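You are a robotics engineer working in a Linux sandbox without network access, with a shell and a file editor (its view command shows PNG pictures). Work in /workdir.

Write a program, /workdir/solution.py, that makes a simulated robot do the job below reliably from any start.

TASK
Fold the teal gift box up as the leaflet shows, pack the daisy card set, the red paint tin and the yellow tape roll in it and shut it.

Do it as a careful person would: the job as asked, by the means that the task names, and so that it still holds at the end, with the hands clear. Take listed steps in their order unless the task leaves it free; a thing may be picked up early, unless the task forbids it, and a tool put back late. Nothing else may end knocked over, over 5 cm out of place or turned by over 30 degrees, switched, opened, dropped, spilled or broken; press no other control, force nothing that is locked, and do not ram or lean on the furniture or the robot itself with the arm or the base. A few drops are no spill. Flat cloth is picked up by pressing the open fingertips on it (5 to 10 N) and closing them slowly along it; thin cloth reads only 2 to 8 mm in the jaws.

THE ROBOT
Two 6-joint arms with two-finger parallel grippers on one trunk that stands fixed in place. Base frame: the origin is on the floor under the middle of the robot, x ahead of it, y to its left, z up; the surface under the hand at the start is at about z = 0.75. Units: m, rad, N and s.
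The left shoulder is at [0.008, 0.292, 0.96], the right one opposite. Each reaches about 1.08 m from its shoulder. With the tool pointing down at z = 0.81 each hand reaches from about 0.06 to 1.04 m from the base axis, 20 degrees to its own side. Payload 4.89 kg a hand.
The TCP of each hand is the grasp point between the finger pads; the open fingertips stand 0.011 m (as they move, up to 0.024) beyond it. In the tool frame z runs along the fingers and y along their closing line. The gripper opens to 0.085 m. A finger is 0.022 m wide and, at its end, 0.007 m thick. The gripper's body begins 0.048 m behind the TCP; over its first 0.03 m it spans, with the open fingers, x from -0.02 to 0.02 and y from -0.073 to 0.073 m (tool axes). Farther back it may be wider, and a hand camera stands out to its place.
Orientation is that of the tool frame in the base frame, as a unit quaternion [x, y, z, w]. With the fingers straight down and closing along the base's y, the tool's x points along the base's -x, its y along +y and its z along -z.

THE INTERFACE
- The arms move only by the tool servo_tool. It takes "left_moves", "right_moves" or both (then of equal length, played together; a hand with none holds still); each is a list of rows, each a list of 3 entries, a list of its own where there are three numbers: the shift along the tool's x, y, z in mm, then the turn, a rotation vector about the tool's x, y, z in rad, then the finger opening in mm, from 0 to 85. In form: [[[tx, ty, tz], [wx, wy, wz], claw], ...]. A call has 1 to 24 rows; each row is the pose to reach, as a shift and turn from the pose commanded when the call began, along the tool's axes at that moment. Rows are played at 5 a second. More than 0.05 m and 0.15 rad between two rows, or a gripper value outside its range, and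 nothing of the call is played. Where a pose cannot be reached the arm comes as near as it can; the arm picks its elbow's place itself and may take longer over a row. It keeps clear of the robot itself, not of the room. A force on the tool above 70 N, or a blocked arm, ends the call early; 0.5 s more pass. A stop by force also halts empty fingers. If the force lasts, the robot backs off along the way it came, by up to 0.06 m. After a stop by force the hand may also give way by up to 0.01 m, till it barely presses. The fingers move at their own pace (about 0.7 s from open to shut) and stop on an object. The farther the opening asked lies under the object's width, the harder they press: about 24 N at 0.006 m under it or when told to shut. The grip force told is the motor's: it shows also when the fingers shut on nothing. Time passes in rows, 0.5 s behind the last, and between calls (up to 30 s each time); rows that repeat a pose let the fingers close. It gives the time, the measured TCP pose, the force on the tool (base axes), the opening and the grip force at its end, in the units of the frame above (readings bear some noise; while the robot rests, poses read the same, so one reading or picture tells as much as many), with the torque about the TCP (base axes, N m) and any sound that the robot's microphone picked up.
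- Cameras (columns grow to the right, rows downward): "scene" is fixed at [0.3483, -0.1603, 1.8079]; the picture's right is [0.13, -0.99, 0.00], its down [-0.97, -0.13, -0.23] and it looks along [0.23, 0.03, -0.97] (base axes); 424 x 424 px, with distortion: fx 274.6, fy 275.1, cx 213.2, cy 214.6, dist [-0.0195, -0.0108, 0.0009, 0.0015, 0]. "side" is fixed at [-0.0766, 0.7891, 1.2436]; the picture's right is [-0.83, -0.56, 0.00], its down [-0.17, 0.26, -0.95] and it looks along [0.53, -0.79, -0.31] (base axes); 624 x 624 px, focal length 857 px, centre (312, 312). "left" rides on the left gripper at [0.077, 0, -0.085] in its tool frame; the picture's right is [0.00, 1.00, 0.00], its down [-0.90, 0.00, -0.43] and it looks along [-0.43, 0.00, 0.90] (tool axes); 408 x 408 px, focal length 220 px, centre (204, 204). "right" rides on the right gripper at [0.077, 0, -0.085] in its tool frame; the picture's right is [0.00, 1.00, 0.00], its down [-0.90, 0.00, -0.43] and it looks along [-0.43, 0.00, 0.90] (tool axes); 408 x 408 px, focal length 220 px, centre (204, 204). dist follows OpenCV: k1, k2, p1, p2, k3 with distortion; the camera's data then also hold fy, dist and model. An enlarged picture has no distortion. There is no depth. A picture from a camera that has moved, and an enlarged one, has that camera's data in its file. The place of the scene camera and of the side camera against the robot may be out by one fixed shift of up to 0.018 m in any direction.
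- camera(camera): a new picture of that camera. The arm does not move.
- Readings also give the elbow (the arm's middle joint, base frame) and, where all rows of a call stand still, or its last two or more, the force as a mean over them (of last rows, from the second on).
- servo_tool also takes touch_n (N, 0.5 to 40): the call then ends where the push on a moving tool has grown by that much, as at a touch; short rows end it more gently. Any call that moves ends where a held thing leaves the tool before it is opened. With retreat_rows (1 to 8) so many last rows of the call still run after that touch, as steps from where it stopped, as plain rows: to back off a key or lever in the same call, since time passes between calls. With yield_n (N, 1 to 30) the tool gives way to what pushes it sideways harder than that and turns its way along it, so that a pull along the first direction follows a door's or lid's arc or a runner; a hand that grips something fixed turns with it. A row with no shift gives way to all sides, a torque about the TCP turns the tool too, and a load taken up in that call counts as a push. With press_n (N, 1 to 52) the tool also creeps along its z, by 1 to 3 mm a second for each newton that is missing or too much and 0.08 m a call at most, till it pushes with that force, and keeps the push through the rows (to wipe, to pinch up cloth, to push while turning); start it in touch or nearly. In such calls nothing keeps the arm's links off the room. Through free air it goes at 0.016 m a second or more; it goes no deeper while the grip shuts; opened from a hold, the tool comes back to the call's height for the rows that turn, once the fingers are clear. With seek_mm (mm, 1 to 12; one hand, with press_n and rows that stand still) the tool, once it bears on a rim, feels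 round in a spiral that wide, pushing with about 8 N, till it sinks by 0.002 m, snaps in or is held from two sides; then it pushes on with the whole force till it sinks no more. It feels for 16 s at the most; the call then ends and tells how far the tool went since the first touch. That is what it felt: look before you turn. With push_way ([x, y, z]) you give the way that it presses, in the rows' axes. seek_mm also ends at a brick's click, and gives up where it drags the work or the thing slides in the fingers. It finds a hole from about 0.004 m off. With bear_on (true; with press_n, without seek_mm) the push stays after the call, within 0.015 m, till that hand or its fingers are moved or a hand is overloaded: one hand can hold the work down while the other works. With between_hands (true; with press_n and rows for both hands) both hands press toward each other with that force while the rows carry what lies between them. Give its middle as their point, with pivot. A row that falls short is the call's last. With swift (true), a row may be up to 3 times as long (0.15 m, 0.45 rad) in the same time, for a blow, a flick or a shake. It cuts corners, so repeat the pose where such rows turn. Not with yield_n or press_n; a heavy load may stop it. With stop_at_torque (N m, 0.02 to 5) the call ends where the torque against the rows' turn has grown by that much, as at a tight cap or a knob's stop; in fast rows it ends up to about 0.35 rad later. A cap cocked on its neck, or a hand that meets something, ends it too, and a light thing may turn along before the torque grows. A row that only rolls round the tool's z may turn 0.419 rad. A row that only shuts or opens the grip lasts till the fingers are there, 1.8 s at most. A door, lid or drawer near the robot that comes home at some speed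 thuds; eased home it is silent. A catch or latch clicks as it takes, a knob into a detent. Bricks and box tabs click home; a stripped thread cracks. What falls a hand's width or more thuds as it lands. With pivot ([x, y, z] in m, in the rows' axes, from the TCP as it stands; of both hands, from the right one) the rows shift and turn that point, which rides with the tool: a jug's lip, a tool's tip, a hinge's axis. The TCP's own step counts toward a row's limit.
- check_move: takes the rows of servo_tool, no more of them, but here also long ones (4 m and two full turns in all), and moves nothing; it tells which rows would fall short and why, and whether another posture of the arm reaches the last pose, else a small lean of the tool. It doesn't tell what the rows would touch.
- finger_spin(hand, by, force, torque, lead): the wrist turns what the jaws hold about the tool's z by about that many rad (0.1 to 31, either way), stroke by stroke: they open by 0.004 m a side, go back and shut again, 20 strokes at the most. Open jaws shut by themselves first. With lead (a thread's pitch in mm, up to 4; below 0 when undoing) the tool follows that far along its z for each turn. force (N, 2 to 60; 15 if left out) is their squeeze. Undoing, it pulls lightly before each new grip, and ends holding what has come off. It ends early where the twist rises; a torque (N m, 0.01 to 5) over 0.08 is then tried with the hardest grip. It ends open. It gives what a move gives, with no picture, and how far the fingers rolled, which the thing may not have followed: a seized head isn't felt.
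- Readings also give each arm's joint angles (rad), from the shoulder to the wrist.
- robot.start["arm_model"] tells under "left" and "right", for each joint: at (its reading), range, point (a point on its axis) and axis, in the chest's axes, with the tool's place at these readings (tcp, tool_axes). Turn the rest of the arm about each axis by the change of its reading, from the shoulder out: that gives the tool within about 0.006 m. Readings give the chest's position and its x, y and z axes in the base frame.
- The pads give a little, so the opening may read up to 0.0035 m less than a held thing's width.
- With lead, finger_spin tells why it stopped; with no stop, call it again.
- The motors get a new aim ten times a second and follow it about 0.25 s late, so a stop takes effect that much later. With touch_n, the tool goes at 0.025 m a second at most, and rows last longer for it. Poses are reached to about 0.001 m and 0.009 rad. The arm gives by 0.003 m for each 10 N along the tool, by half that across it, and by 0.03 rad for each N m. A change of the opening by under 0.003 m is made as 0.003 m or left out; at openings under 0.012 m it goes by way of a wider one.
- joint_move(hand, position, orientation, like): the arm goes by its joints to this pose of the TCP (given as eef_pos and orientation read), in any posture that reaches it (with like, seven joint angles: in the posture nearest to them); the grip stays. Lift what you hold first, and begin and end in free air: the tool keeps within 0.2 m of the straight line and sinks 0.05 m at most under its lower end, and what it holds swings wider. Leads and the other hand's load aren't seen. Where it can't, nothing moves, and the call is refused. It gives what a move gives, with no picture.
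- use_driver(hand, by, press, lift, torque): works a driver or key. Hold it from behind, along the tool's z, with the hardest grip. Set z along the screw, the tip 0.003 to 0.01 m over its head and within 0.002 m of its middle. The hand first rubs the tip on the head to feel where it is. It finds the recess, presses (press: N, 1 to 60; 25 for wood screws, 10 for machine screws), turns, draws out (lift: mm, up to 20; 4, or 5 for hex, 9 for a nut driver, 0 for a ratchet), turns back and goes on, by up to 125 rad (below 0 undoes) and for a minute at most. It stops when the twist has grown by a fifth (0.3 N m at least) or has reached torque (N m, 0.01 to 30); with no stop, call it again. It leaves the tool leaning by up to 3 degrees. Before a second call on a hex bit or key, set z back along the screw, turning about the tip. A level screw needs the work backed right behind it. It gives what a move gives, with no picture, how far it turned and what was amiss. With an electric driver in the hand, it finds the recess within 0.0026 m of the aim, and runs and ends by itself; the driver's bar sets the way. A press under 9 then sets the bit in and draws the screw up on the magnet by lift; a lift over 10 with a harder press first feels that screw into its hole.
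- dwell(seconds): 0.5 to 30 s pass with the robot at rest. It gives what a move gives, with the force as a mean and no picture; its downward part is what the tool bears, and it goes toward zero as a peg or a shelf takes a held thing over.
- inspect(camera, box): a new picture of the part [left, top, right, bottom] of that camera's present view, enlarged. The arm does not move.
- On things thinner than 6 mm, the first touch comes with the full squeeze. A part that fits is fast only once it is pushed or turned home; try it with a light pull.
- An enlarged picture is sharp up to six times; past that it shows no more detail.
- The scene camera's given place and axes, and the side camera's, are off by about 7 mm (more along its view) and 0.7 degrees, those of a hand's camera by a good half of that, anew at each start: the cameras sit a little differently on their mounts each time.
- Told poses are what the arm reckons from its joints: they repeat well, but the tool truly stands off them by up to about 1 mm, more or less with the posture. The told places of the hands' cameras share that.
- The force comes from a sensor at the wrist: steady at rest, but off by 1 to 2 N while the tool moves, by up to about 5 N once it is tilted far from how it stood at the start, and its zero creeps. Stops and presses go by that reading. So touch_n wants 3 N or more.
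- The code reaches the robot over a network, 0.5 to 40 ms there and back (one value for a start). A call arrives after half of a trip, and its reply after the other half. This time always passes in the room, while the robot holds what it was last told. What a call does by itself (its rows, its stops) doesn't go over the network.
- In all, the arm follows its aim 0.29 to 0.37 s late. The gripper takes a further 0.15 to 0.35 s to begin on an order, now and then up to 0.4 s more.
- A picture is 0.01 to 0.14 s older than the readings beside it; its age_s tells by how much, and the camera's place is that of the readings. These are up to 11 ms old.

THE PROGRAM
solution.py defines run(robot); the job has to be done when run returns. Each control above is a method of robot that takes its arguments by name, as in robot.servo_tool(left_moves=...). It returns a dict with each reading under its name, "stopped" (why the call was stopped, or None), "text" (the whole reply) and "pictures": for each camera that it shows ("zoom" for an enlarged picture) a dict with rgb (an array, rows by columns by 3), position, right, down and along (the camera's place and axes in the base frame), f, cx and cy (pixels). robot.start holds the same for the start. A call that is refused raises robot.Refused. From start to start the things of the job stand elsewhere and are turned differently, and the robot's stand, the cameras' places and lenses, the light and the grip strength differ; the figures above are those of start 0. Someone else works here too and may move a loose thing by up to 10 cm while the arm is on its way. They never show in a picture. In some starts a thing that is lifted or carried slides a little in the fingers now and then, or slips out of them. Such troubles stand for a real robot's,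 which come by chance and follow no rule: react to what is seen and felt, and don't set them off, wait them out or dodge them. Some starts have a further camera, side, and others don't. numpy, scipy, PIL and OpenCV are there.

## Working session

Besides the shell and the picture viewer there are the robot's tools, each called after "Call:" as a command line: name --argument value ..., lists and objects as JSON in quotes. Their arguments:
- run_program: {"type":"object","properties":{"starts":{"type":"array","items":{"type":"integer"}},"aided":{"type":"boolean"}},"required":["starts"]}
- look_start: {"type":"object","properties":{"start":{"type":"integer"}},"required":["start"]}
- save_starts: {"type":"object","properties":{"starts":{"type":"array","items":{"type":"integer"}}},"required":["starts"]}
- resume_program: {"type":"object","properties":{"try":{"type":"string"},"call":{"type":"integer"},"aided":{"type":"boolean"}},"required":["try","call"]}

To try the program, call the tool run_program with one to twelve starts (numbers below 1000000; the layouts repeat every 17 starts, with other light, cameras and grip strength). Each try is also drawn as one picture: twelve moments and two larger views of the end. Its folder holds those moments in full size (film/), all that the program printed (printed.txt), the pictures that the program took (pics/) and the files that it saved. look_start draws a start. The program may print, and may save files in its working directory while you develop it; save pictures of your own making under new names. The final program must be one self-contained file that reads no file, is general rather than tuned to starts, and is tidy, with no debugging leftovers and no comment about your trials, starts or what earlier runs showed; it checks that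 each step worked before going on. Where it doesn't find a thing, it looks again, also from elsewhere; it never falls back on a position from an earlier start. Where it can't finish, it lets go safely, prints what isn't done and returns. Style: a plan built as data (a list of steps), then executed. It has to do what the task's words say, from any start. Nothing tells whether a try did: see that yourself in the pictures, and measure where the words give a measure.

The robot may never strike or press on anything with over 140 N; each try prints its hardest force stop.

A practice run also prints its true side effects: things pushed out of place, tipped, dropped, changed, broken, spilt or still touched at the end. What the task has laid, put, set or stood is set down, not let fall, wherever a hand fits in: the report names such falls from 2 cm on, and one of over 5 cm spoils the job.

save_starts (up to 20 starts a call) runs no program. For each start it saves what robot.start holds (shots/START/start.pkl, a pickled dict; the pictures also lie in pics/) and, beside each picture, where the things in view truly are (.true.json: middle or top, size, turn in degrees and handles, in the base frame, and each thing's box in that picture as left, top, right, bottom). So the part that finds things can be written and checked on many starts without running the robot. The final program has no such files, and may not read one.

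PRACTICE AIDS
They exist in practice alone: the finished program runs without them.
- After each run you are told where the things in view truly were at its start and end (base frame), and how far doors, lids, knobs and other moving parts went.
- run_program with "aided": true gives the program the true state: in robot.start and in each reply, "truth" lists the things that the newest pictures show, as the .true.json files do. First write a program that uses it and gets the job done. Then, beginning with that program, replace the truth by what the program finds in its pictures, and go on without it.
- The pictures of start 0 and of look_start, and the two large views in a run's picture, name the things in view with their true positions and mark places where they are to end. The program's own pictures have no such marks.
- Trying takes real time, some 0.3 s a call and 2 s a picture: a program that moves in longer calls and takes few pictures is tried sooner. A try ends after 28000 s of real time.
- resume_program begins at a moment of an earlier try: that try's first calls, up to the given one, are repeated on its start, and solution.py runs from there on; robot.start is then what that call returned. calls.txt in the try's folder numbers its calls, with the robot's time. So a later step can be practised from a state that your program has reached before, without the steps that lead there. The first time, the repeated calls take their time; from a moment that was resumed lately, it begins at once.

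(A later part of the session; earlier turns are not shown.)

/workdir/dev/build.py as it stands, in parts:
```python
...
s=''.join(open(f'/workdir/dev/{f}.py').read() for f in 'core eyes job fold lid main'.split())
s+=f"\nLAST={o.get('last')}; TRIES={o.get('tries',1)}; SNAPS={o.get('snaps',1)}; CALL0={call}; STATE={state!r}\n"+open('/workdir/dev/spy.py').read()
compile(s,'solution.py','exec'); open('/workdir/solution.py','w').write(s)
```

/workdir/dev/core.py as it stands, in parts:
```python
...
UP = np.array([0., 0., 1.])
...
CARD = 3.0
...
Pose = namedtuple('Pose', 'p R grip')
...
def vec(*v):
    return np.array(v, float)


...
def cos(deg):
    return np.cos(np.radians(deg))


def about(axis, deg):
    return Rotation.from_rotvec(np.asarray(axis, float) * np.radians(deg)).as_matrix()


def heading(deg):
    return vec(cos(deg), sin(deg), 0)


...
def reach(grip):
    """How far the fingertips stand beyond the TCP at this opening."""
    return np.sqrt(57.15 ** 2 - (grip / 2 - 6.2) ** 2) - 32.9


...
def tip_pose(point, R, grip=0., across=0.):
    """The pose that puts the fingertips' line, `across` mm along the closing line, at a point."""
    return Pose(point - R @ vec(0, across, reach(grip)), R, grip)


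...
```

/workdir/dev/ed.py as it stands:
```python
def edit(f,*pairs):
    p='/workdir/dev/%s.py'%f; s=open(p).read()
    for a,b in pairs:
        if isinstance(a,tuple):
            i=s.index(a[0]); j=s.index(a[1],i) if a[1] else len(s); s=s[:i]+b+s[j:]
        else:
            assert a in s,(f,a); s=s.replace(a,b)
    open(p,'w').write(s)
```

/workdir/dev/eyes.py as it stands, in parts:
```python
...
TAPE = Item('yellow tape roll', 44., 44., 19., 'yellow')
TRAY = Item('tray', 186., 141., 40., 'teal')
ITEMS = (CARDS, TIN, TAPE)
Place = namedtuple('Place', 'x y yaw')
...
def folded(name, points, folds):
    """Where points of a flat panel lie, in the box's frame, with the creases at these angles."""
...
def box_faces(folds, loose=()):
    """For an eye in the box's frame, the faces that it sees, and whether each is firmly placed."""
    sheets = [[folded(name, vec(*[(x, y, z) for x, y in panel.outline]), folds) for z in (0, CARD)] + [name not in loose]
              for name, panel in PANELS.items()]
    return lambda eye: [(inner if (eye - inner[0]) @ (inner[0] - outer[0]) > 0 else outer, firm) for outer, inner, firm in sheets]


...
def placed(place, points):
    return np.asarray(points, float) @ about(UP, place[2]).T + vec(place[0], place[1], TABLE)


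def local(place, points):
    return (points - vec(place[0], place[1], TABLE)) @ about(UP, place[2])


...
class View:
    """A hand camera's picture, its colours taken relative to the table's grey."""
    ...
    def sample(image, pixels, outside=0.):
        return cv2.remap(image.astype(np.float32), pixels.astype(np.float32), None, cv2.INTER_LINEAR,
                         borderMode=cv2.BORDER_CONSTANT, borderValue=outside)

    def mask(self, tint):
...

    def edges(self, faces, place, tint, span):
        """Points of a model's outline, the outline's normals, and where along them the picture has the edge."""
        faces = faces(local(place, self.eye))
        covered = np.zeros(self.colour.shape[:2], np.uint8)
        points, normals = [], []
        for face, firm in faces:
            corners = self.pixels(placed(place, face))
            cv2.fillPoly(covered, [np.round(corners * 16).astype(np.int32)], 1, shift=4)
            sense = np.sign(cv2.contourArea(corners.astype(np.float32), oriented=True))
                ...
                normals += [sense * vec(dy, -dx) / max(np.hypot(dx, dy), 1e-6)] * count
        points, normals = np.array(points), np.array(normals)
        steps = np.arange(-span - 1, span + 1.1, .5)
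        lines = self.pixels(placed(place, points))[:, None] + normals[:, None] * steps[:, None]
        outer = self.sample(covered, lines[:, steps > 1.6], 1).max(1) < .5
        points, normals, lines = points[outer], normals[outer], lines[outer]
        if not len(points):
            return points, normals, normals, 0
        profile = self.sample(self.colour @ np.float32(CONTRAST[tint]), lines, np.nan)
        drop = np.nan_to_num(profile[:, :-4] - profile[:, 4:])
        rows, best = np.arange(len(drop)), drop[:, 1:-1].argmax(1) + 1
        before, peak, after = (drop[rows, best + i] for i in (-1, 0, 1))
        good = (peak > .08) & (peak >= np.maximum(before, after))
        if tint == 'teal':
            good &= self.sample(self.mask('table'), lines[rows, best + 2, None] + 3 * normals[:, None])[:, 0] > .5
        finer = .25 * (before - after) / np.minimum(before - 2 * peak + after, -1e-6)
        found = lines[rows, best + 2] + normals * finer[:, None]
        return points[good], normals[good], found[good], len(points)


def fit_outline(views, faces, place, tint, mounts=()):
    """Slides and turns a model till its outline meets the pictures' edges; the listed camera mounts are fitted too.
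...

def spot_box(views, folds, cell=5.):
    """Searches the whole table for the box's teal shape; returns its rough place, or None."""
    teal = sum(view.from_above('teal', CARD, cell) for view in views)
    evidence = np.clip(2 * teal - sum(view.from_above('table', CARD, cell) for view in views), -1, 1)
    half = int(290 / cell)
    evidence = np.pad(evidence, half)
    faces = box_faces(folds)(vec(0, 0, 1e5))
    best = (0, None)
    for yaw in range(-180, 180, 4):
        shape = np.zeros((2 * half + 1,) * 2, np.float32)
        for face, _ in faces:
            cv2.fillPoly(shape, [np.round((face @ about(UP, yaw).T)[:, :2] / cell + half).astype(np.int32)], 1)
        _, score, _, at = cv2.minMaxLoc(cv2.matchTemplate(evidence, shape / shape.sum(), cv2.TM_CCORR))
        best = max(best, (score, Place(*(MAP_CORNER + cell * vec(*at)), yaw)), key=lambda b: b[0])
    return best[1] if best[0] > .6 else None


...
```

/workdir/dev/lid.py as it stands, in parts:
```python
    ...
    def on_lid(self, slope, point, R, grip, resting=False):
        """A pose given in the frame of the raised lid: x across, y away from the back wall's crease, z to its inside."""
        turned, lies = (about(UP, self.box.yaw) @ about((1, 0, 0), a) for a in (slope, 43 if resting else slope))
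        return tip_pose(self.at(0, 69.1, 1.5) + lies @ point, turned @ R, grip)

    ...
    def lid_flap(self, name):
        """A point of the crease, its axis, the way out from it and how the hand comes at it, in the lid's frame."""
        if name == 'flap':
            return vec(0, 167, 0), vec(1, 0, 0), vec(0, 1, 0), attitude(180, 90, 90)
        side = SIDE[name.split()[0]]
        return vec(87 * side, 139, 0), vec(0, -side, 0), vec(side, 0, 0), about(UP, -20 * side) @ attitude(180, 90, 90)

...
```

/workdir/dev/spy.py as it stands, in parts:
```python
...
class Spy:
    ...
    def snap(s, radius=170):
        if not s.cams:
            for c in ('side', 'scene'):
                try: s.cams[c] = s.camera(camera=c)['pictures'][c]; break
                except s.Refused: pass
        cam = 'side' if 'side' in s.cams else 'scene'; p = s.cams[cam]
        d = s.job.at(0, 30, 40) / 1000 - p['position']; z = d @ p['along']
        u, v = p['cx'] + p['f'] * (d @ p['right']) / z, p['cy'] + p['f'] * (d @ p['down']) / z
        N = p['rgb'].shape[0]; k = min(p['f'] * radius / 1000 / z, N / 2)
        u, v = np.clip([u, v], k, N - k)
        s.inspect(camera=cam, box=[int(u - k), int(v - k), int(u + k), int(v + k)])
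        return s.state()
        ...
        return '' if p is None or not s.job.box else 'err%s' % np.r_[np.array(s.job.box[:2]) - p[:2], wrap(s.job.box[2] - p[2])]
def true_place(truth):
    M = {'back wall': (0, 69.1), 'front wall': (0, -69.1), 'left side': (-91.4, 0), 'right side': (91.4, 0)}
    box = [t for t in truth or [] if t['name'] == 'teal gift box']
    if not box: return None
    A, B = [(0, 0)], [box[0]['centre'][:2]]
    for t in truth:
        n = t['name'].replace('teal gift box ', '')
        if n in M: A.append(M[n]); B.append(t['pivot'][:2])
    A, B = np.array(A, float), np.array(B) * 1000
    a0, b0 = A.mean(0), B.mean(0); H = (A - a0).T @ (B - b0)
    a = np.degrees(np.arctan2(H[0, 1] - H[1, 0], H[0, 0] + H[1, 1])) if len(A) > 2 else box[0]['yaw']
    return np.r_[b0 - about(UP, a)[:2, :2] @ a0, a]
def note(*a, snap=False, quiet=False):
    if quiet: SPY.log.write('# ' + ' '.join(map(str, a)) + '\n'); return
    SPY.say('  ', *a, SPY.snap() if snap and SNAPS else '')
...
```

```bash
cd /workdir
cat dev/dry2.py; cat dev/dry.py | head -50; cat > dev/clr.py <<'EOF'
# clearance of a gripper model to the box's panels
import sys
exec(''.join(open(f'/workdir/dev/{f}.py').read() for f in 'core eyes job fold lid'.split()))
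def blk(x,y,z,d=2.):
    g=np.meshgrid(*[np.linspace(a,b,max(2,int(abs(b-a)/d)+1)) for a,b in (x,y,z)]); return np.stack(g,-1).reshape(-1,3)
def gripper(g):
    r=reach(g); P={}
    for s,n in ((1,'+'),(-1,'-')):
        m=vec(1,s,1)
        P['pad'+n]=blk((-11,11),(g/2,g/2+5),(r-37,r))*m
        P['back'+n]=blk((-7,7),(g/2+5,g/2+12),(r-40,r-6))*m
        P['foll'+n]=blk((-13,13),(g/2+1,g/2+26),(r-56,r-38),3)*m
        a,b=vec(0,g/2+6.5,r-45),vec(0,12.7,-78)
        P['link'+n]=np.concatenate([blk((-19.5,19.5),(-5,5),(-5,5),5)+p for p in np.linspace(a,b,10)])*m
        P['outer'+n]=blk((-13,13),(40,max(62,g/2+30)),(-90,r-52),5)*m
    P['palm']=blk((-30,30),(-37,37),(-130,-66),6); P['cam']=blk((30,100),(-20,20),(-100,-70),6); P['lump']=blk((-55,-30),(-20,20),(-110,-72),6)
    return P
def sheets(folds):
    S={}
    for name,p in PANELS.items():
        o=np.float32(p.outline); lo,hi=o.min(0),o.max(0); G=blk((lo[0],hi[0]),(lo[1],hi[1]),(1.5,1.5),1.5)[::2]
        G=G[[cv2.pointPolygonTest(o,(float(a),float(b)),True)>-.01 for a,b,_ in G]]; S[name]=folded(name,G,folds)
    return S
from scipy.spatial import cKDTree
class Chk:
    def __init__(s,J,folds): s.J=J; s.T={n:cKDTree(placed(J.box,p)) for n,p in sheets(folds).items()}
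    def __call__(s,pose,k=3):
        o=[]
        for part,P in gripper(pose.grip).items():
            W=pose.p+P@pose.R.T; o.append((W[:,2].min()-TABLE,part,'table'))
            for n,T in s.T.items(): o.append((T.query(W,distance_upper_bound=30)[0].min()-1.5,part,n))
        return '  '.join('%.0f %s/%s'%x for x in sorted(o)[:k])
def job():
    J=Job.__new__(Job); J.box=Place(560,50,0); J.folds={}; return J
TRAYF={n:90 for n in PANELS if n not in LID}
def between(a,b,n):
    w=Rotation.from_matrix(a.R.T@b.R).as_rotvec()
    return [Pose(a.p+f*(b.p-a.p),a.R@Rotation.from_rotvec(f*w).as_matrix(),a.grip+f*(b.grip-a.grip)) for f in np.linspace(0,1,n)]
EOF
cat > /tmp/c1.py <<'EOF'
exec(open('/workdir/dev/clr.py').read())
J=job(); name='right wing'; root,axis,out,R=J.lid_flap(name)
def pose(a, spare=0., away=0., resting=False):
    cant = min(60, (180 - a) / 2)
    T = about(axis, -cant)
    touch = about(axis, a) @ (23 * out - CARD / 2 * UP)
    grip = (touch[2] + CARD / 2) / cos(cant)
    middle = touch + T @ (10 * out - (grip - spare * (not resting)) / 2 * UP) + away * out
    return J.on_lid(70, root + middle, T @ R, max(0, grip + spare), resting)
for bw in (38,):
  for w in (60,):
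    C=Chk(J,{**TRAYF,'back wall':bw,name:w}); print(bw,w)
    a=pose(44,48,45,True)
    for p in between(a._replace(p=a.p+60*UP),a,4)+between(a,pose(44,48,0,True),6): print(' ',p.p.round(),C(p,4))
    for f,p in zip(np.linspace(0,1,6),between(pose(44,48,0,True),pose(44,30),6)):
        print('lift',round(f,1),[ (b,Chk(J,{**TRAYF,'back wall':b,name:w})(p,2)) for b in (38+int(f*27)-2,38+int(f*27)+3)])
EOF
python3 /tmp/c1.py
```

```text
import sys
sys.argv=[0,'pass']; exec(open('/workdir/dev/dry.py').read().replace("n['text']='click'","n['text']='click'; n['left_grip_force']=n['right_grip_force']=20"))
note=lambda *a,**k:None; SPY=type("S",(),dict(error=lambda s:0))()
J.box=HOME; J.items={CARDS:Place(430,470,0),TIN:Place(430,580,0),TAPE:Place(630,-430,0)}
Job.view=lambda s,h:None; Job.locate=lambda s,h:(s.overlook(h),V)[1]; V=type("V",(),dict(shows=lambda *a:0,fold_angle=lambda *a:85))(); Job.see=lambda *a:True; Job.holds=lambda *a:True; Job.packed=lambda s,i:s.overlook('left'); fit_outline=lambda v,f,p,*a:(p,1)
for st in PLAN[3:]:
    st.skill(J,*st.args); F.report(st.what[-22:].rjust(22)+' ')
# offline dry run: fake robot with IK; usage: python3 dev/dry.py 'code using J'
import sys,pickle,numpy as np
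from scipy.spatial.transform import Rotation as Ro
S=pickle.load(open('/workdir/shots/9/start.pkl','rb'))
def fk(h,q):
    m=S['arm_model'][h]; R=np.eye(3); t=np.zeros(3); P=[];Ax=[]
    for i in range(7):
        a=R@np.array(m['axis'][i]); p=R@np.array(m['point'][i])+t; P.append(p); Ax.append(a)
        r=Ro.from_rotvec(a*(q[i]-m['at'][i])).as_matrix(); R=r@R; t=r@(t-p)+p
    return R@np.array(m['tcp'])+t+[0,0,.96], R@np.array(m['tool_axes']).T, np.array(P)+[0,0,.96], np.array(Ax)
def ik(h,q,p,R):
    q=np.array(q,float)
    for it in range(30):
        p0,R0,P,Ax=fk(h,q); e=np.r_[p-p0,Ro.from_matrix(R@R0.T).as_rotvec()]
        if np.abs(e).max()<1e-4: break
        Jc=np.r_[np.cross(Ax,p0-P).T,Ax.T]; dq=Jc.T@np.linalg.solve(Jc@Jc.T+1e-5*np.eye(6),e); q+=dq*min(1,.3/np.abs(dq).max())
    return q,np.abs(e).max()
class Fake:
    Refused=Exception
    def __init__(s):
        s.start=dict(S); s.now=dict(S); s.q={h:np.array(S[h+'_joint angles']) for h in('left','right')}; s.reset(); s.t=0
    def reset(s): s.tr={h:[] for h in s.q}
    def report(s,tag):
        for h,t in s.tr.items():
            if t:
                t=np.array(t); print(f'{tag:10s}{h:6s} t={s.t:.0f} q2>{t[:,1].min():.2f} q4 {t[:,3].min():.2f}..{t[:,3].max():.2f} q5 {t[:,4].min():.2f}..{t[:,4].max():.2f} q6 {t[:,5].min():.2f}..{t[:,5].max():.2f} q7 {t[:,6].min():.2f}..{t[:,6].max():.2f} err {t[:,7].max():.3f} wrist x<{t[:,8].max():.2f} y>{t[:,9].min():.2f} z>{t[:,10].min():.2f} gap {t[:,11].min():.2f}')
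        s.reset()
    def servo_tool(s,**kw):
        n=dict(s.now); n['stopped']=None; n['text']='click'
        for h in s.q:
            rows=kw.get(h+'_moves')
            if not rows: continue
            p0=np.array(s.now[h+'_eef_pos']); R0=Ro.from_quat(s.now[h+'_orientation']).as_matrix()
            for sh,w,g in rows:
                p=p0+R0@np.array(sh)/1000; R=R0@Ro.from_rotvec(w).as_matrix()
                s.q[h],e=ik(h,s.q[h],p,R); P=fk(h,s.q[h])[2][4:]
                o='left' if h=='right' else 'right'; po,_,Po,_=fk(o,s.q[o]); Po=np.r_[Po[4:],[(Po[6]+po)/2]]
                gap=np.linalg.norm(np.r_[P,[(P[2]+p)/2]][:,None]-Po[None],axis=2).min()
                s.tr[h].append(np.r_[s.q[h],e,P[:,0].max(),P[:,1].min(),P[:,2].min(),gap])
            n[h+'_eef_pos']=p; n[h+'_orientation']=Ro.from_matrix(R).as_quat(); n[h+'_gripper_width']=g/1000; n[h+'_joint angles']=s.q[h]
        s.t+=.5+.2*max(len(kw.get(h+'_moves',[])) for h in s.q)
        if 'touch_n' in kw: n['stopped']='touch in row %d'%len(kw.get('left_moves') or kw.get('right_moves'))
        s.now=n; return n
src=open('/workdir/solution.py').read(); exec(src)
F=Fake(); J=Job(F); A=J.arms; look=lambda *a:None
exec(sys.argv[1])
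38 60
  [703. 230. 915.] 141 pad+/table  146 back+/table  155 pad-/table  163 back-/table
  [703. 230. 895.] 23 pad+/right wing  23 pad+/lid  24 back+/lid  26 back+/flap
  [703. 230. 875.] 7 pad+/right wing  9 back+/lid  12 back+/right wing  13 pad+/lid
  [703. 230. 855.] 5 back+/lid  6 back+/right wing  6 pad+/right wing  6 pad+/lid
  [703. 230. 855.] 5 back+/lid  6 back+/right wing  6 pad+/right wing  6 pad+/lid
  [694. 230. 855.] -1 pad+/right wing  -1 pad+/lid  -0 back+/lid  1 back+/right wing
  [685. 230. 855.] -1 back+/lid  -1 back+/flap  -1 pad+/right wing  -1 foll+/flap
  [676. 230. 855.] -1 back+/flap  -1 back+/lid  -1 foll+/flap  -1 pad+/flap
  [667. 230. 855.] -1 back+/lid  -1 back+/flap  -1 foll+/flap  -1 pad+/flap
  [658. 230. 855.] -1 back+/lid  -1 back+/flap  -1 foll+/flap  -1 link+/flap
lift 0.0 [(36, '-1 pad+/flap  -1 back+/lid'), (41, '-1 foll+/flap  -1 pad+/flap')]
lift 0.2 [(41, '-1 foll+/flap  -1 pad+/flap'), (46, '-1 foll+/flap  -1 link+/flap')]
lift 0.4 [(46, '-1 pad+/lid  -1 foll+/flap'), (51, '-1 pad+/lid  -1 link+/flap')]
lift 0.6 [(52, '-1 pad+/flap  -1 back+/lid'), (57, '-1 pad+/lid  -1 link+/flap')]
lift 0.8 [(57, '-1 back+/flap  -1 pad+/lid'), (62, '-1 pad+/lid  -1 link+/flap')]
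lift 1.0 [(63, '-1 back+/flap  -1 pad+/lid'), (68, '-1 pad+/lid  1 pad+/flap')]
```

```bash
cd /workdir; cat > /tmp/c1.py <<'EOF'
exec(open('/workdir/dev/clr.py').read())
J=job(); name='right wing'; root,axis,out,R=J.lid_flap(name)
def on(slope,lie,point,R,grip):
    turned, lies = (about((1, 0, 0), a) for a in (slope, lie))
    return tip_pose(J.at(0, 69.1, 1.5) + lies @ point, turned @ R, grip)
def pose(a, spare, away, lie):
    cant = min(60, (180 - a) / 2)
    T = about(axis, -cant)
    touch = about(axis, a) @ (23 * out - CARD / 2 * UP)
    grip = (touch[2] + CARD / 2) / cos(cant)
    middle = touch + T @ (10 * out - grip / 2 * UP) + away * out
    return on(70,lie, root + middle, T @ R, max(0, grip + spare))
C={(bw,w):Chk(J,{**TRAYF,'back wall':bw,name:w}) for bw,w in ((36,55),(42,55))}
for lie in (36,32,28,24):
  for k,c in C.items():
    print(lie,k,' | '.join(c(pose(44,52,aw,lie),2) for aw in (45,20,0)))
print('bend')
for name in ('right wing','flap'):
  root,axis,out,R=J.lid_flap(name); r,sl=(5,60) if name=='flap' else (20,62)
  C={bw:Chk(J,{**TRAYF,'back wall':bw}) for bw in (36,42)}
  for lie in (43,39,35):
    for k,c in C.items():
      print(name,lie,k,' | '.join(c(on(sl,lie,root+out*(r+aw),R,76),2) for aw in (45,20,3)))
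EOF
python3 /tmp/c1.py
```

```text
36 (36, 55) 10 pad+/lid  11 foll+/flap | -1 link+/flap  -1 foll+/flap | -1 pad+/flap  -1 foll+/flap
36 (42, 55) 22 link+/flap  24 link+/lid | 9 link+/flap  16 foll+/flap | 2 link+/flap  12 outer+/flap
32 (36, 55) 17 link+/flap  17 pad+/lid | 0 link+/flap  7 foll+/flap | -1 link+/flap  1 outer+/flap
32 (42, 55) 28 link+/lid  59 pad+/table | 18 link+/flap  24 palm/flap | 10 link+/flap  18 palm/flap
28 (36, 55) 21 link+/flap  22 link+/lid | 8 link+/flap  15 outer+/flap | 1 link+/flap  10 outer+/flap
28 (42, 55) 50 pad+/table  56 back+/table | 25 palm/flap  26 link+/flap | 16 palm/flap  18 link+/flap
24 (36, 55) 27 link+/lid  28 link+/flap | 16 link+/flap  20 palm/flap | 8 link+/flap  15 palm/flap
24 (42, 55) 42 pad+/table  47 back+/table | 22 cam/flap  28 palm/flap | 14 cam/flap  18 palm/flap
bend
right wing 43 36 73 pad+/table  76 back+/table | 17 pad+/right wing  23 back+/right wing | 14 pad+/right wing  17 pad+/lid
right wing 43 42 73 pad+/table  76 back+/table | 73 pad+/table  76 back+/table | 73 pad+/table  76 back+/table
right wing 39 36 65 pad+/table  68 back+/table | 26 pad+/right wing  65 pad+/table | 23 pad+/right wing  24 pad+/lid
right wing 39 42 65 pad+/table  68 back+/table | 28 pad-/right wing  65 pad+/table | 26 pad-/right wing  65 pad+/table
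right wing 35 36 58 pad+/table  61 back+/table | 58 pad+/table  61 back+/table | 58 pad+/table  61 back+/table
right wing 35 42 58 pad+/table  61 back+/table | 18 pad-/right wing  25 back-/right wing | 16 pad-/right wing  22 pad-/lid
flap 43 36 128 pad+/table  130 back+/table | 14 pad+/flap  21 back+/flap | 8 pad+/flap  13 back+/flap
flap 43 42 128 pad+/table  130 back+/table | 111 pad+/table  113 back+/table | 27 pad+/flap  99 pad+/table
flap 39 36 117 pad+/table  118 back+/table | 26 pad+/flap  101 pad+/table | 20 pad+/flap  25 back+/flap
flap 39 42 25 pad-/flap  117 pad+/table | 25 pad-/flap  28 pad-/lid | 25 pad-/lid  26 pad-/flap
flap 35 36 104 pad+/table  106 back+/table | 90 pad+/table  92 back+/table | 80 pad+/table  82 back+/table
flap 35 42 11 pad-/flap  19 back-/flap | 11 pad-/flap  16 pad-/lid | 13 pad-/lid  14 pad-/flap
```

```bash
cd /workdir; for s in 7 8 11 12 14 16; do echo -n "$s: "; grep -o " w[45][0-9]\.[0-9] " runs/048_start$s/log.txt | sort | uniq -c | sort -rn | head -8 | tr -d '\n'; echo; done; grep -h "left the tool" -B2 -A3 runs/044_start[13]/notes.txt | cut -c1-170 | head -30; grep -h "162 \|tucked\|172 \|home " runs/048_start14/notes.txt runs/047_start10/notes.txt | cut -c1-200
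```

```text
7:      15  w49.9      14  w54.7      13  w55.2      12  w44.0      11  w48.3       9  w50.4       6  w45.1       5  w55.7 
8:      12  w48.3      11  w54.9      11  w50.1       6  w50.7       6  w45.3       6  w44.7       4  w55.5       3  w50.4 
11:      13  w50.4       9  w50.8       7  w45.2       6  w48.4       5  w55.2       5  w44.4       4  w44.8       3  w40.4 
12:      18  w50.4      10  w45.2       5  w55.3       5  w48.4       4  w50.8       2  w55.6       2  w45.5       2  w40.0 
14:      18  w55.8      14  w49.9      12  w48.4      11  w55.4      11  w50.3      10  w45.2       6  w55.0       5  w44.1 
16:      35  w48.5      20  w42.9      14  w50.3      13  w43.3      11  w44.8       9  w43.7       7  w48.8       6  w55.1 
[34 64s]    see yellow True [ 695.2 -158.1  -90. ] err[ -3.8   1.9 -23. ] 
[52 98s]    see pastel True [598.9   5.6   9.1] err[-3.1  3.6  0.1] 
[57 109s]    TEXT stopped in row 8 (left hand): the held thing left the tool; the commanded pose is now the measured one
[72 132s]    see pastel True [582.6 155.3   6.9] err[-4.4  2.3 -0.1] 
[91 164s] STEP 1 bring the blank in front of the robot
[102 193s]    located [574.6  73.8 134.1]  err[-1.   0.8  0.2] 
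--
[15 23s]    see pastel True [493.3 161.9 -10.8] err[-0.7 -0.1  0.2] 
[18 26s]    see pastel True [493.9 162.4 -10.8] err[-0.1  0.4  0.2] 
[23 36s]    TEXT stopped in row 11 (left hand): the held thing left the tool; the commanded pose is now the measured one
[27 42s]    see red True [634.8 155.6 -12.8] err[-1.2  0.6  0.2] 
[50 82s]    see pastel True [445.8 399.2  -2.4] err[-0.2  0.2 -0.4] 
[56 90s]    see pastel True [445.8 399.3  -2.5] err[-0.2  0.3 -0.5] 
[162 304s]    ear [-5.9 -0.6 -0.1] 17.2 3.7 
[258 492s]    squeezed 5.9 BW=67 FW=89 IW=89 LFE=90 LLW=172 LS=90 RBE=88 RFE=90 RS=89 WT=90 err[ 0.7 -1.2  0.4]
[272 528s]    squeezed 5.5 BW=67 FW=89 IW=89 LFE=90 LS=90 RBE=87 RFE=90 RLW=172 RS=89 WT=90 err[ 0.9 -1.2  0.3]
[355 689s]    162 [0.5 0.6 3.3] BW=91 FW=89 IW=89 L=66 LBE=90 LF=48 LLW=95 RBE=90 RFE=90 RLW=94 WT=90 err[0.9 3.9 0.3]
[358 692s]    tucked [ 0.   6.9 -0.7] [ 2.2 -8.6  2.7] BW=86 FW=89 IW=89 L=76 LBE=89 LF=98 LFE=90 RBE=89 RFE=90 RLW=94 WT=90 err[0.9 2.9 0.3]
[360 696s]    172 [-0.2  7.6  7.2] [ 0.6 -5.6  8.4] BW=86 FW=89 IW=89 L=82 LBE=89 LF=101 LFE=90 RBE=89 RFE=90 RLW=94 WT=90 err[ 0.5  2.9 -0.1]
[364 701s]    home [-1.  -0.5  3.5] [ 1.3 13.7 43.2] BW=86 FW=89 IW=89 L=90 LBE=89 LF=88 LLW=94 RBE=89 RFE=90 RLW=93 WT=90 err[0.9 5.9 0.3]
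[379 731s]    162 [0.6 0.5 0.8] BW=91 FW=89 IW=88 L=66 LBE=90 LF=48 LLW=102 RBE=90 RFE=90 RLW=101 WT=91 err[1.2 7.8 0.4]
[382 735s]    tucked [ 1.2  6.6 -1.4] [-0.1 -9.5  1.2] BW=88 FW=89 IW=88 L=75 LBE=89 LF=100 LFE=90 RBE=89 RFE=90 RLW=101 WT=91 err[ 0.9  2.8 -0. ]
[384 739s]    172 [1.3 6.6 5.9] [-1.6 -7.  10.9] BW=87 FW=89 IW=88 L=81 LBE=89 LF=102 LFE=90 RBE=89 RFE=90 RLW=101 WT=91 err[ 0.9  3.8 -0. ]
[388 744s]    home [ 1.9 -1.9  3.3] [ 1.5 13.5 39.7] BW=87 FW=89 IW=88 L=94 LBE=89 LF=85 LLW=101 RBE=89 RFE=90 RLW=101 WT=91 err[ 0.9  4.8 -0. ]
```

```bash
cd /workdir; cat > /tmp/ed1.py <<'EOF'
import sys; sys.path.insert(0,'/workdir/dev')
from ed import edit
edit('eyes',
("TRAY = Item('tray', 186., 141., 40., 'teal')\n", "TRAY = (Item('outside', 186., 141., 41., 'teal'), Item('inside', 178., 122., 41., 'teal'))\n"),
(("    def edges(self, faces, place, tint, span):", "        profile = self.sample(self.colour @"),
'''    def outline(self, faces, place, span):
        """Points on the firm parts of a model's outline, and the outline's normals in the picture."""
        covered = np.zeros(self.colour.shape[:2], np.uint8)
        points, normals = [], []
        for face, firm in faces(local(place, self.eye)):
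            corners = self.pixels(placed(place, face))
            cv2.fillPoly(covered, [np.round(corners * 16).astype(np.int32)], 1, shift=4)
            sense = np.sign(cv2.contourArea(corners.astype(np.float32), oriented=True))
            for a, b, (dx, dy) in zip(face, np.roll(face, -1, 0), np.roll(corners, -1, 0) - corners):
                count = int(np.linalg.norm(b - a) / 5) * firm
                points += [a + (b - a) * (i + .5) / count for i in range(count)]
                normals += [sense * vec(dy, -dx) / max(np.hypot(dx, dy), 1e-6)] * count
        points, normals = np.array(points), np.array(normals)
        beyond = self.pixels(placed(place, points))[:, None] + normals[:, None] * np.arange(2, span + 1.1, .5)[:, None]
        outer = self.sample(covered, beyond, 1).max(1) < .5
        return points[outer], normals[outer]

    def edges(self, faces, place, tint, span):
        """Outline points, their normals, where along these the picture has the edge, and how many points are in sight."""
        points, normals = self.outline(faces, place, span)
        if not len(points):
            return points, normals, normals, 0
        lines = self.pixels(placed(place, points))[:, None] + normals[:, None] * np.arange(-span - 1, span + 1.1, .5)[:, None]
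'''),
("""        if tint == 'teal':
            good &= self.sample(self.mask('table'), lines[rows, best + 2, None] + 3 * normals[:, None])[:, 0] > .5
""", """        in_sight = len(points)
        if tint == 'teal':
            table = self.mask('table')
            good &= self.sample(table, lines[rows, best + 2, None] + 3 * normals[:, None])[:, 0] > .5
            in_sight = max(in_sight / 2, (good | (self.sample(table | self.mask('teal'), lines[:, -1:])[:, 0] > .5)).sum())
"""),
("found[good], len(points)", "found[good], in_sight"),
("def spot_box(", '''def search_near(view, faces, place):
    """Within a hand's breadth of a place, where the box's outline has teal on its inside and table on its outside."""
    points, normals = view.outline(faces, place, 3)
    shifts = vec(*[(x, y, 0) for x in range(-120, 121, 5) for y in range(-120, 121, 5)])
    teal, table = view.mask('teal'), view.mask('table')
    best = (0, place)
    for yaw in place.yaw + np.arange(-30, 31, 3) if len(points) else ():
        pixels = view.pixels(placed(place._replace(yaw=yaw), points) + shifts[:, None])
        score = sum(view.sample(teal, pixels - m * normals) * view.sample(table, pixels + m * normals) for m in (4, 8)).mean(1)
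        best = max(best, (score.max(), Place(*(place[:2] + shifts[score.argmax(), :2]), yaw)))
    return best[1]


def spot_box('''))
EOF
python3 /tmp/ed1.py; cat > dev/t4.py <<'EOF'
import sys,pickle,time
exec(''.join(open(f'/workdir/dev/{f}.py').read() for f in 'core eyes job'.split()))
src=open('/workdir/dev/spy.py').read(); exec(src[src.index('def true_place'):src.index('def note')])
np.set_printoptions(precision=1,suppress=True); rng=np.random.default_rng(0)
for r in sys.argv[1:]:
  for v in pickle.load(open(f'/workdir/runs/{r}/views.pkl','rb')):
    if not v['folds'] or v['pic']['position'][2]>1.2 or v['pic']['position'][2]<1.05: continue
    view=View(v['pic'],v['mount']); F=box_faces(v['folds'],v['unsure']); T=true_place(v['truth'])
    if T is None: continue
    p,s=fit_outline([view],F,Place(*v['box']),'teal'); t=time.process_time()
    g=Place(*(T+rng.uniform(-1,1,3)*(80,80,20))); q=search_near(view,F,g); t=time.process_time()-t; q2,s2=fit_outline([view],F,q,'teal'); bad,sb=fit_outline([view],F,Place(*(T+rng.choice([-1,1],3)*(14,14,3))),'teal')
    print(v['n'],v['cam'][0],len(v['folds']),'%.2f'%s,np.array(p)-T,'| %.1fs'%t,np.array(q)-T,'%.2f'%s2,np.array(q2)-T,'| %.2f'%sb,np.array(bad)-T)
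print(v['pic']['rgb'].shape,v['pic']['f'])
EOF
python3 dev/t4.py 048_start7 048_start12
```

```text
140 l 3 0.91 [-0.5  1.1  0.4] | 0.9s [-3.1 -1.8 -0.4] 0.91 [-0.5  1.1  0.4] | 0.91 [-0.5  1.1  0.4]
150 l 6 0.88 [0.3 1.1 0.6] | 0.7s [1.  2.1 0.2] 0.88 [0.3 1.1 0.6] | 0.89 [0.3 1.1 0.6]
158 l 6 0.87 [-0.4  0.9  0.4] | 1.0s [-0.4  0.5  1.1] 0.87 [-0.4  0.9  0.4] | 0.87 [-0.4  0.9  0.4]
166 l 6 0.86 [0.  0.8 0.5] | 0.9s [-3.3 -1.9 -0.5] 0.86 [0.  0.7 0.5] | 0.86 [0.  0.8 0.5]
169 l 6 0.88 [-0.   0.8  0.5] | 1.0s [-2.  -2.4 -0.9] 0.87 [0.  0.8 0.5] | 0.88 [-0.   0.7  0.5]
178 r 6 0.95 [0.8 1.2 0.5] | 0.8s [3.6 3.5 1.3] 0.95 [0.8 1.2 0.5] | 0.95 [0.8 1.2 0.5]
186 r 6 0.92 [0.8 1.3 0.3] | 1.0s [ 1.9 -0.3  0. ] 0.92 [0.8 1.3 0.3] | 0.92 [0.8 1.3 0.3]
193 r 6 0.92 [0.9 1.3 0.5] | 1.0s [1.6 5.4 1. ] 0.93 [0.9 1.3 0.5] | 0.93 [0.9 1.3 0.5]
196 r 6 0.92 [0.9 1.3 0.5] | 0.9s [2.7 2.3 2.4] 0.92 [0.9 1.3 0.5] | 0.92 [0.9 1.3 0.5]
219 r 9 0.89 [1.7 1.1 0.7] | 0.7s [ 1.5  5.1 -0.5] 0.89 [1.7 1.1 0.7] | 0.90 [1.7 1.1 0.7]
249 r 10 0.94 [0.8 1.6 0.3] | 1.3s [-2.6  1.3 -1.1] 0.95 [0.7 1.6 0.3] | 0.94 [0.7 1.6 0.3]
265 l 15 0.60 [ 0.4 -1.8  0.1] | 0.6s [0.9 8.3 0.1] 0.65 [ 0.4 -1.   0.1] | 0.59 [ 0.5 -3.2  0. ]
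322 l 15 0.80 [ 0.1 -0.7  0. ] | 0.6s [-1.2  4.   1. ] 0.75 [ 0.1 -0.3  0. ] | 0.82 [ 0.1 -0.5  0.1]
338 l 15 0.80 [-0.  -0.8  0.2] | 0.7s [-1.7  4.7 -0.1] 0.80 [-0.  -0.8  0.2] | 0.78 [-0.1 -0.8  0.1]
354 l 15 0.78 [-0.  -0.5  0. ] | 0.5s [-2.1  7.8  0.9] 0.80 [-0.  -0.5  0. ] | 0.77 [-0.  -0.4  0. ]
357 l 15 0.78 [ 0.  -0.5  0.2] | 0.6s [-1.6  6.9 -0.8] 0.77 [ 0.  -0.5  0. ] | 0.77 [ 0.  -0.5  0. ]
382 l 15 0.92 [-0.1 -0.4  0.4] | 0.9s [ 0.5  2.7 -0. ] 0.93 [-0.1 -0.4  0.5] | 0.92 [-0.2 -0.4  0.5]
110 l 3 0.96 [-0.6  0.4 -0.3] | 0.6s [-0.8  1.8 -1.6] 0.96 [-0.6  0.4 -0.3] | 0.95 [-0.6  0.4 -0.3]
120 l 6 0.93 [ 0.  -0.2 -0.4] | 0.8s [-0.4 -0.3 -0.6] 0.94 [ 0.  -0.2 -0.4] | 0.93 [ 0.  -0.2 -0.4]
128 l 6 0.92 [-0.8 -0.5 -0.5] | 0.8s [-1.2 -0.9 -0.4] 0.92 [-0.8 -0.5 -0.5] | 0.92 [-0.8 -0.5 -0.5]
135 l 6 0.92 [-0.5 -0.3 -0.5] | 0.9s [-1.6 -0.1 -1.4] 0.92 [-0.5 -0.3 -0.5] | 0.92 [-0.5 -0.3 -0.5]
138 l 6 0.91 [-0.6 -0.3 -0.5] | 1.0s [-1.8 -1.2 -2.1] 0.91 [-0.6 -0.3 -0.5] | 0.91 [-0.6 -0.3 -0.5]
147 r 6 0.95 [-0.7 -1.  -0.5] | 0.9s [1.6 1.8 1.3] 0.95 [-0.7 -1.  -0.5] | 0.95 [-0.7 -1.  -0.5]
154 r 6 0.91 [-0.4 -0.8 -0.4] | 0.9s [2.6 1.2 0.7] 0.91 [-0.4 -0.8 -0.4] | 0.92 [-0.4 -0.8 -0.4]
161 r 6 0.90 [-0.4 -1.3 -0.4] | 1.0s [ 1.5  2.1 -1.4] 0.90 [-0.4 -1.3 -0.4] | 0.90 [-0.4 -1.3 -0.4]
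164 r 6 0.90 [-0.5 -1.3 -0.4] | 1.0s [-2.4  1.3  0.5] 0.90 [-0.5 -1.3 -0.4] | 0.90 [-0.5 -1.3 -0.4]
186 r 9 0.92 [ 0.2 -1.3 -0.1] | 0.8s [15.6 -0.4  3.7] 0.92 [ 0.2 -1.4 -0.1] | 0.93 [ 0.2 -1.4 -0.1]
218 r 10 0.94 [-0.2 -0.3 -0.1] | 1.0s [-0.4 -0.  -0.6] 0.92 [-0.2 -0.  -0.2] | 0.92 [-0.2 -0.  -0.2]
234 l 15 0.63 [-0.3 -1.7 -0.3] | 0.7s [-2.9 -3.9 -0. ] 0.65 [-0.3 -2.1 -0.3] | 0.67 [-0.3 -2.5 -0.2]
247 l 15 0.00 [ 10.1 292.1 179.9] | 0.7s [-1.3 -5.4 -0.6] 0.52 [-0.9  5.3  0.6] | 0.58 [-1.2  2.8  0.3]
262 r 15 0.12 [  3.9 104.2   4.7] | 0.5s [ 1.1 -4.1 -0.9] 0.87 [-0.3 -2.  -0.2] | 0.80 [-0.2 -1.3 -0.2]
272 r 15 0.00 [ 10.3 293.4 180.1] | 0.2s [ 8.4 15.  13.9] 0.34 [-0.7 -3.5  0.9] | 0.00 [-14.  14.  -3.]
(408, 408, 3) 219.8
```

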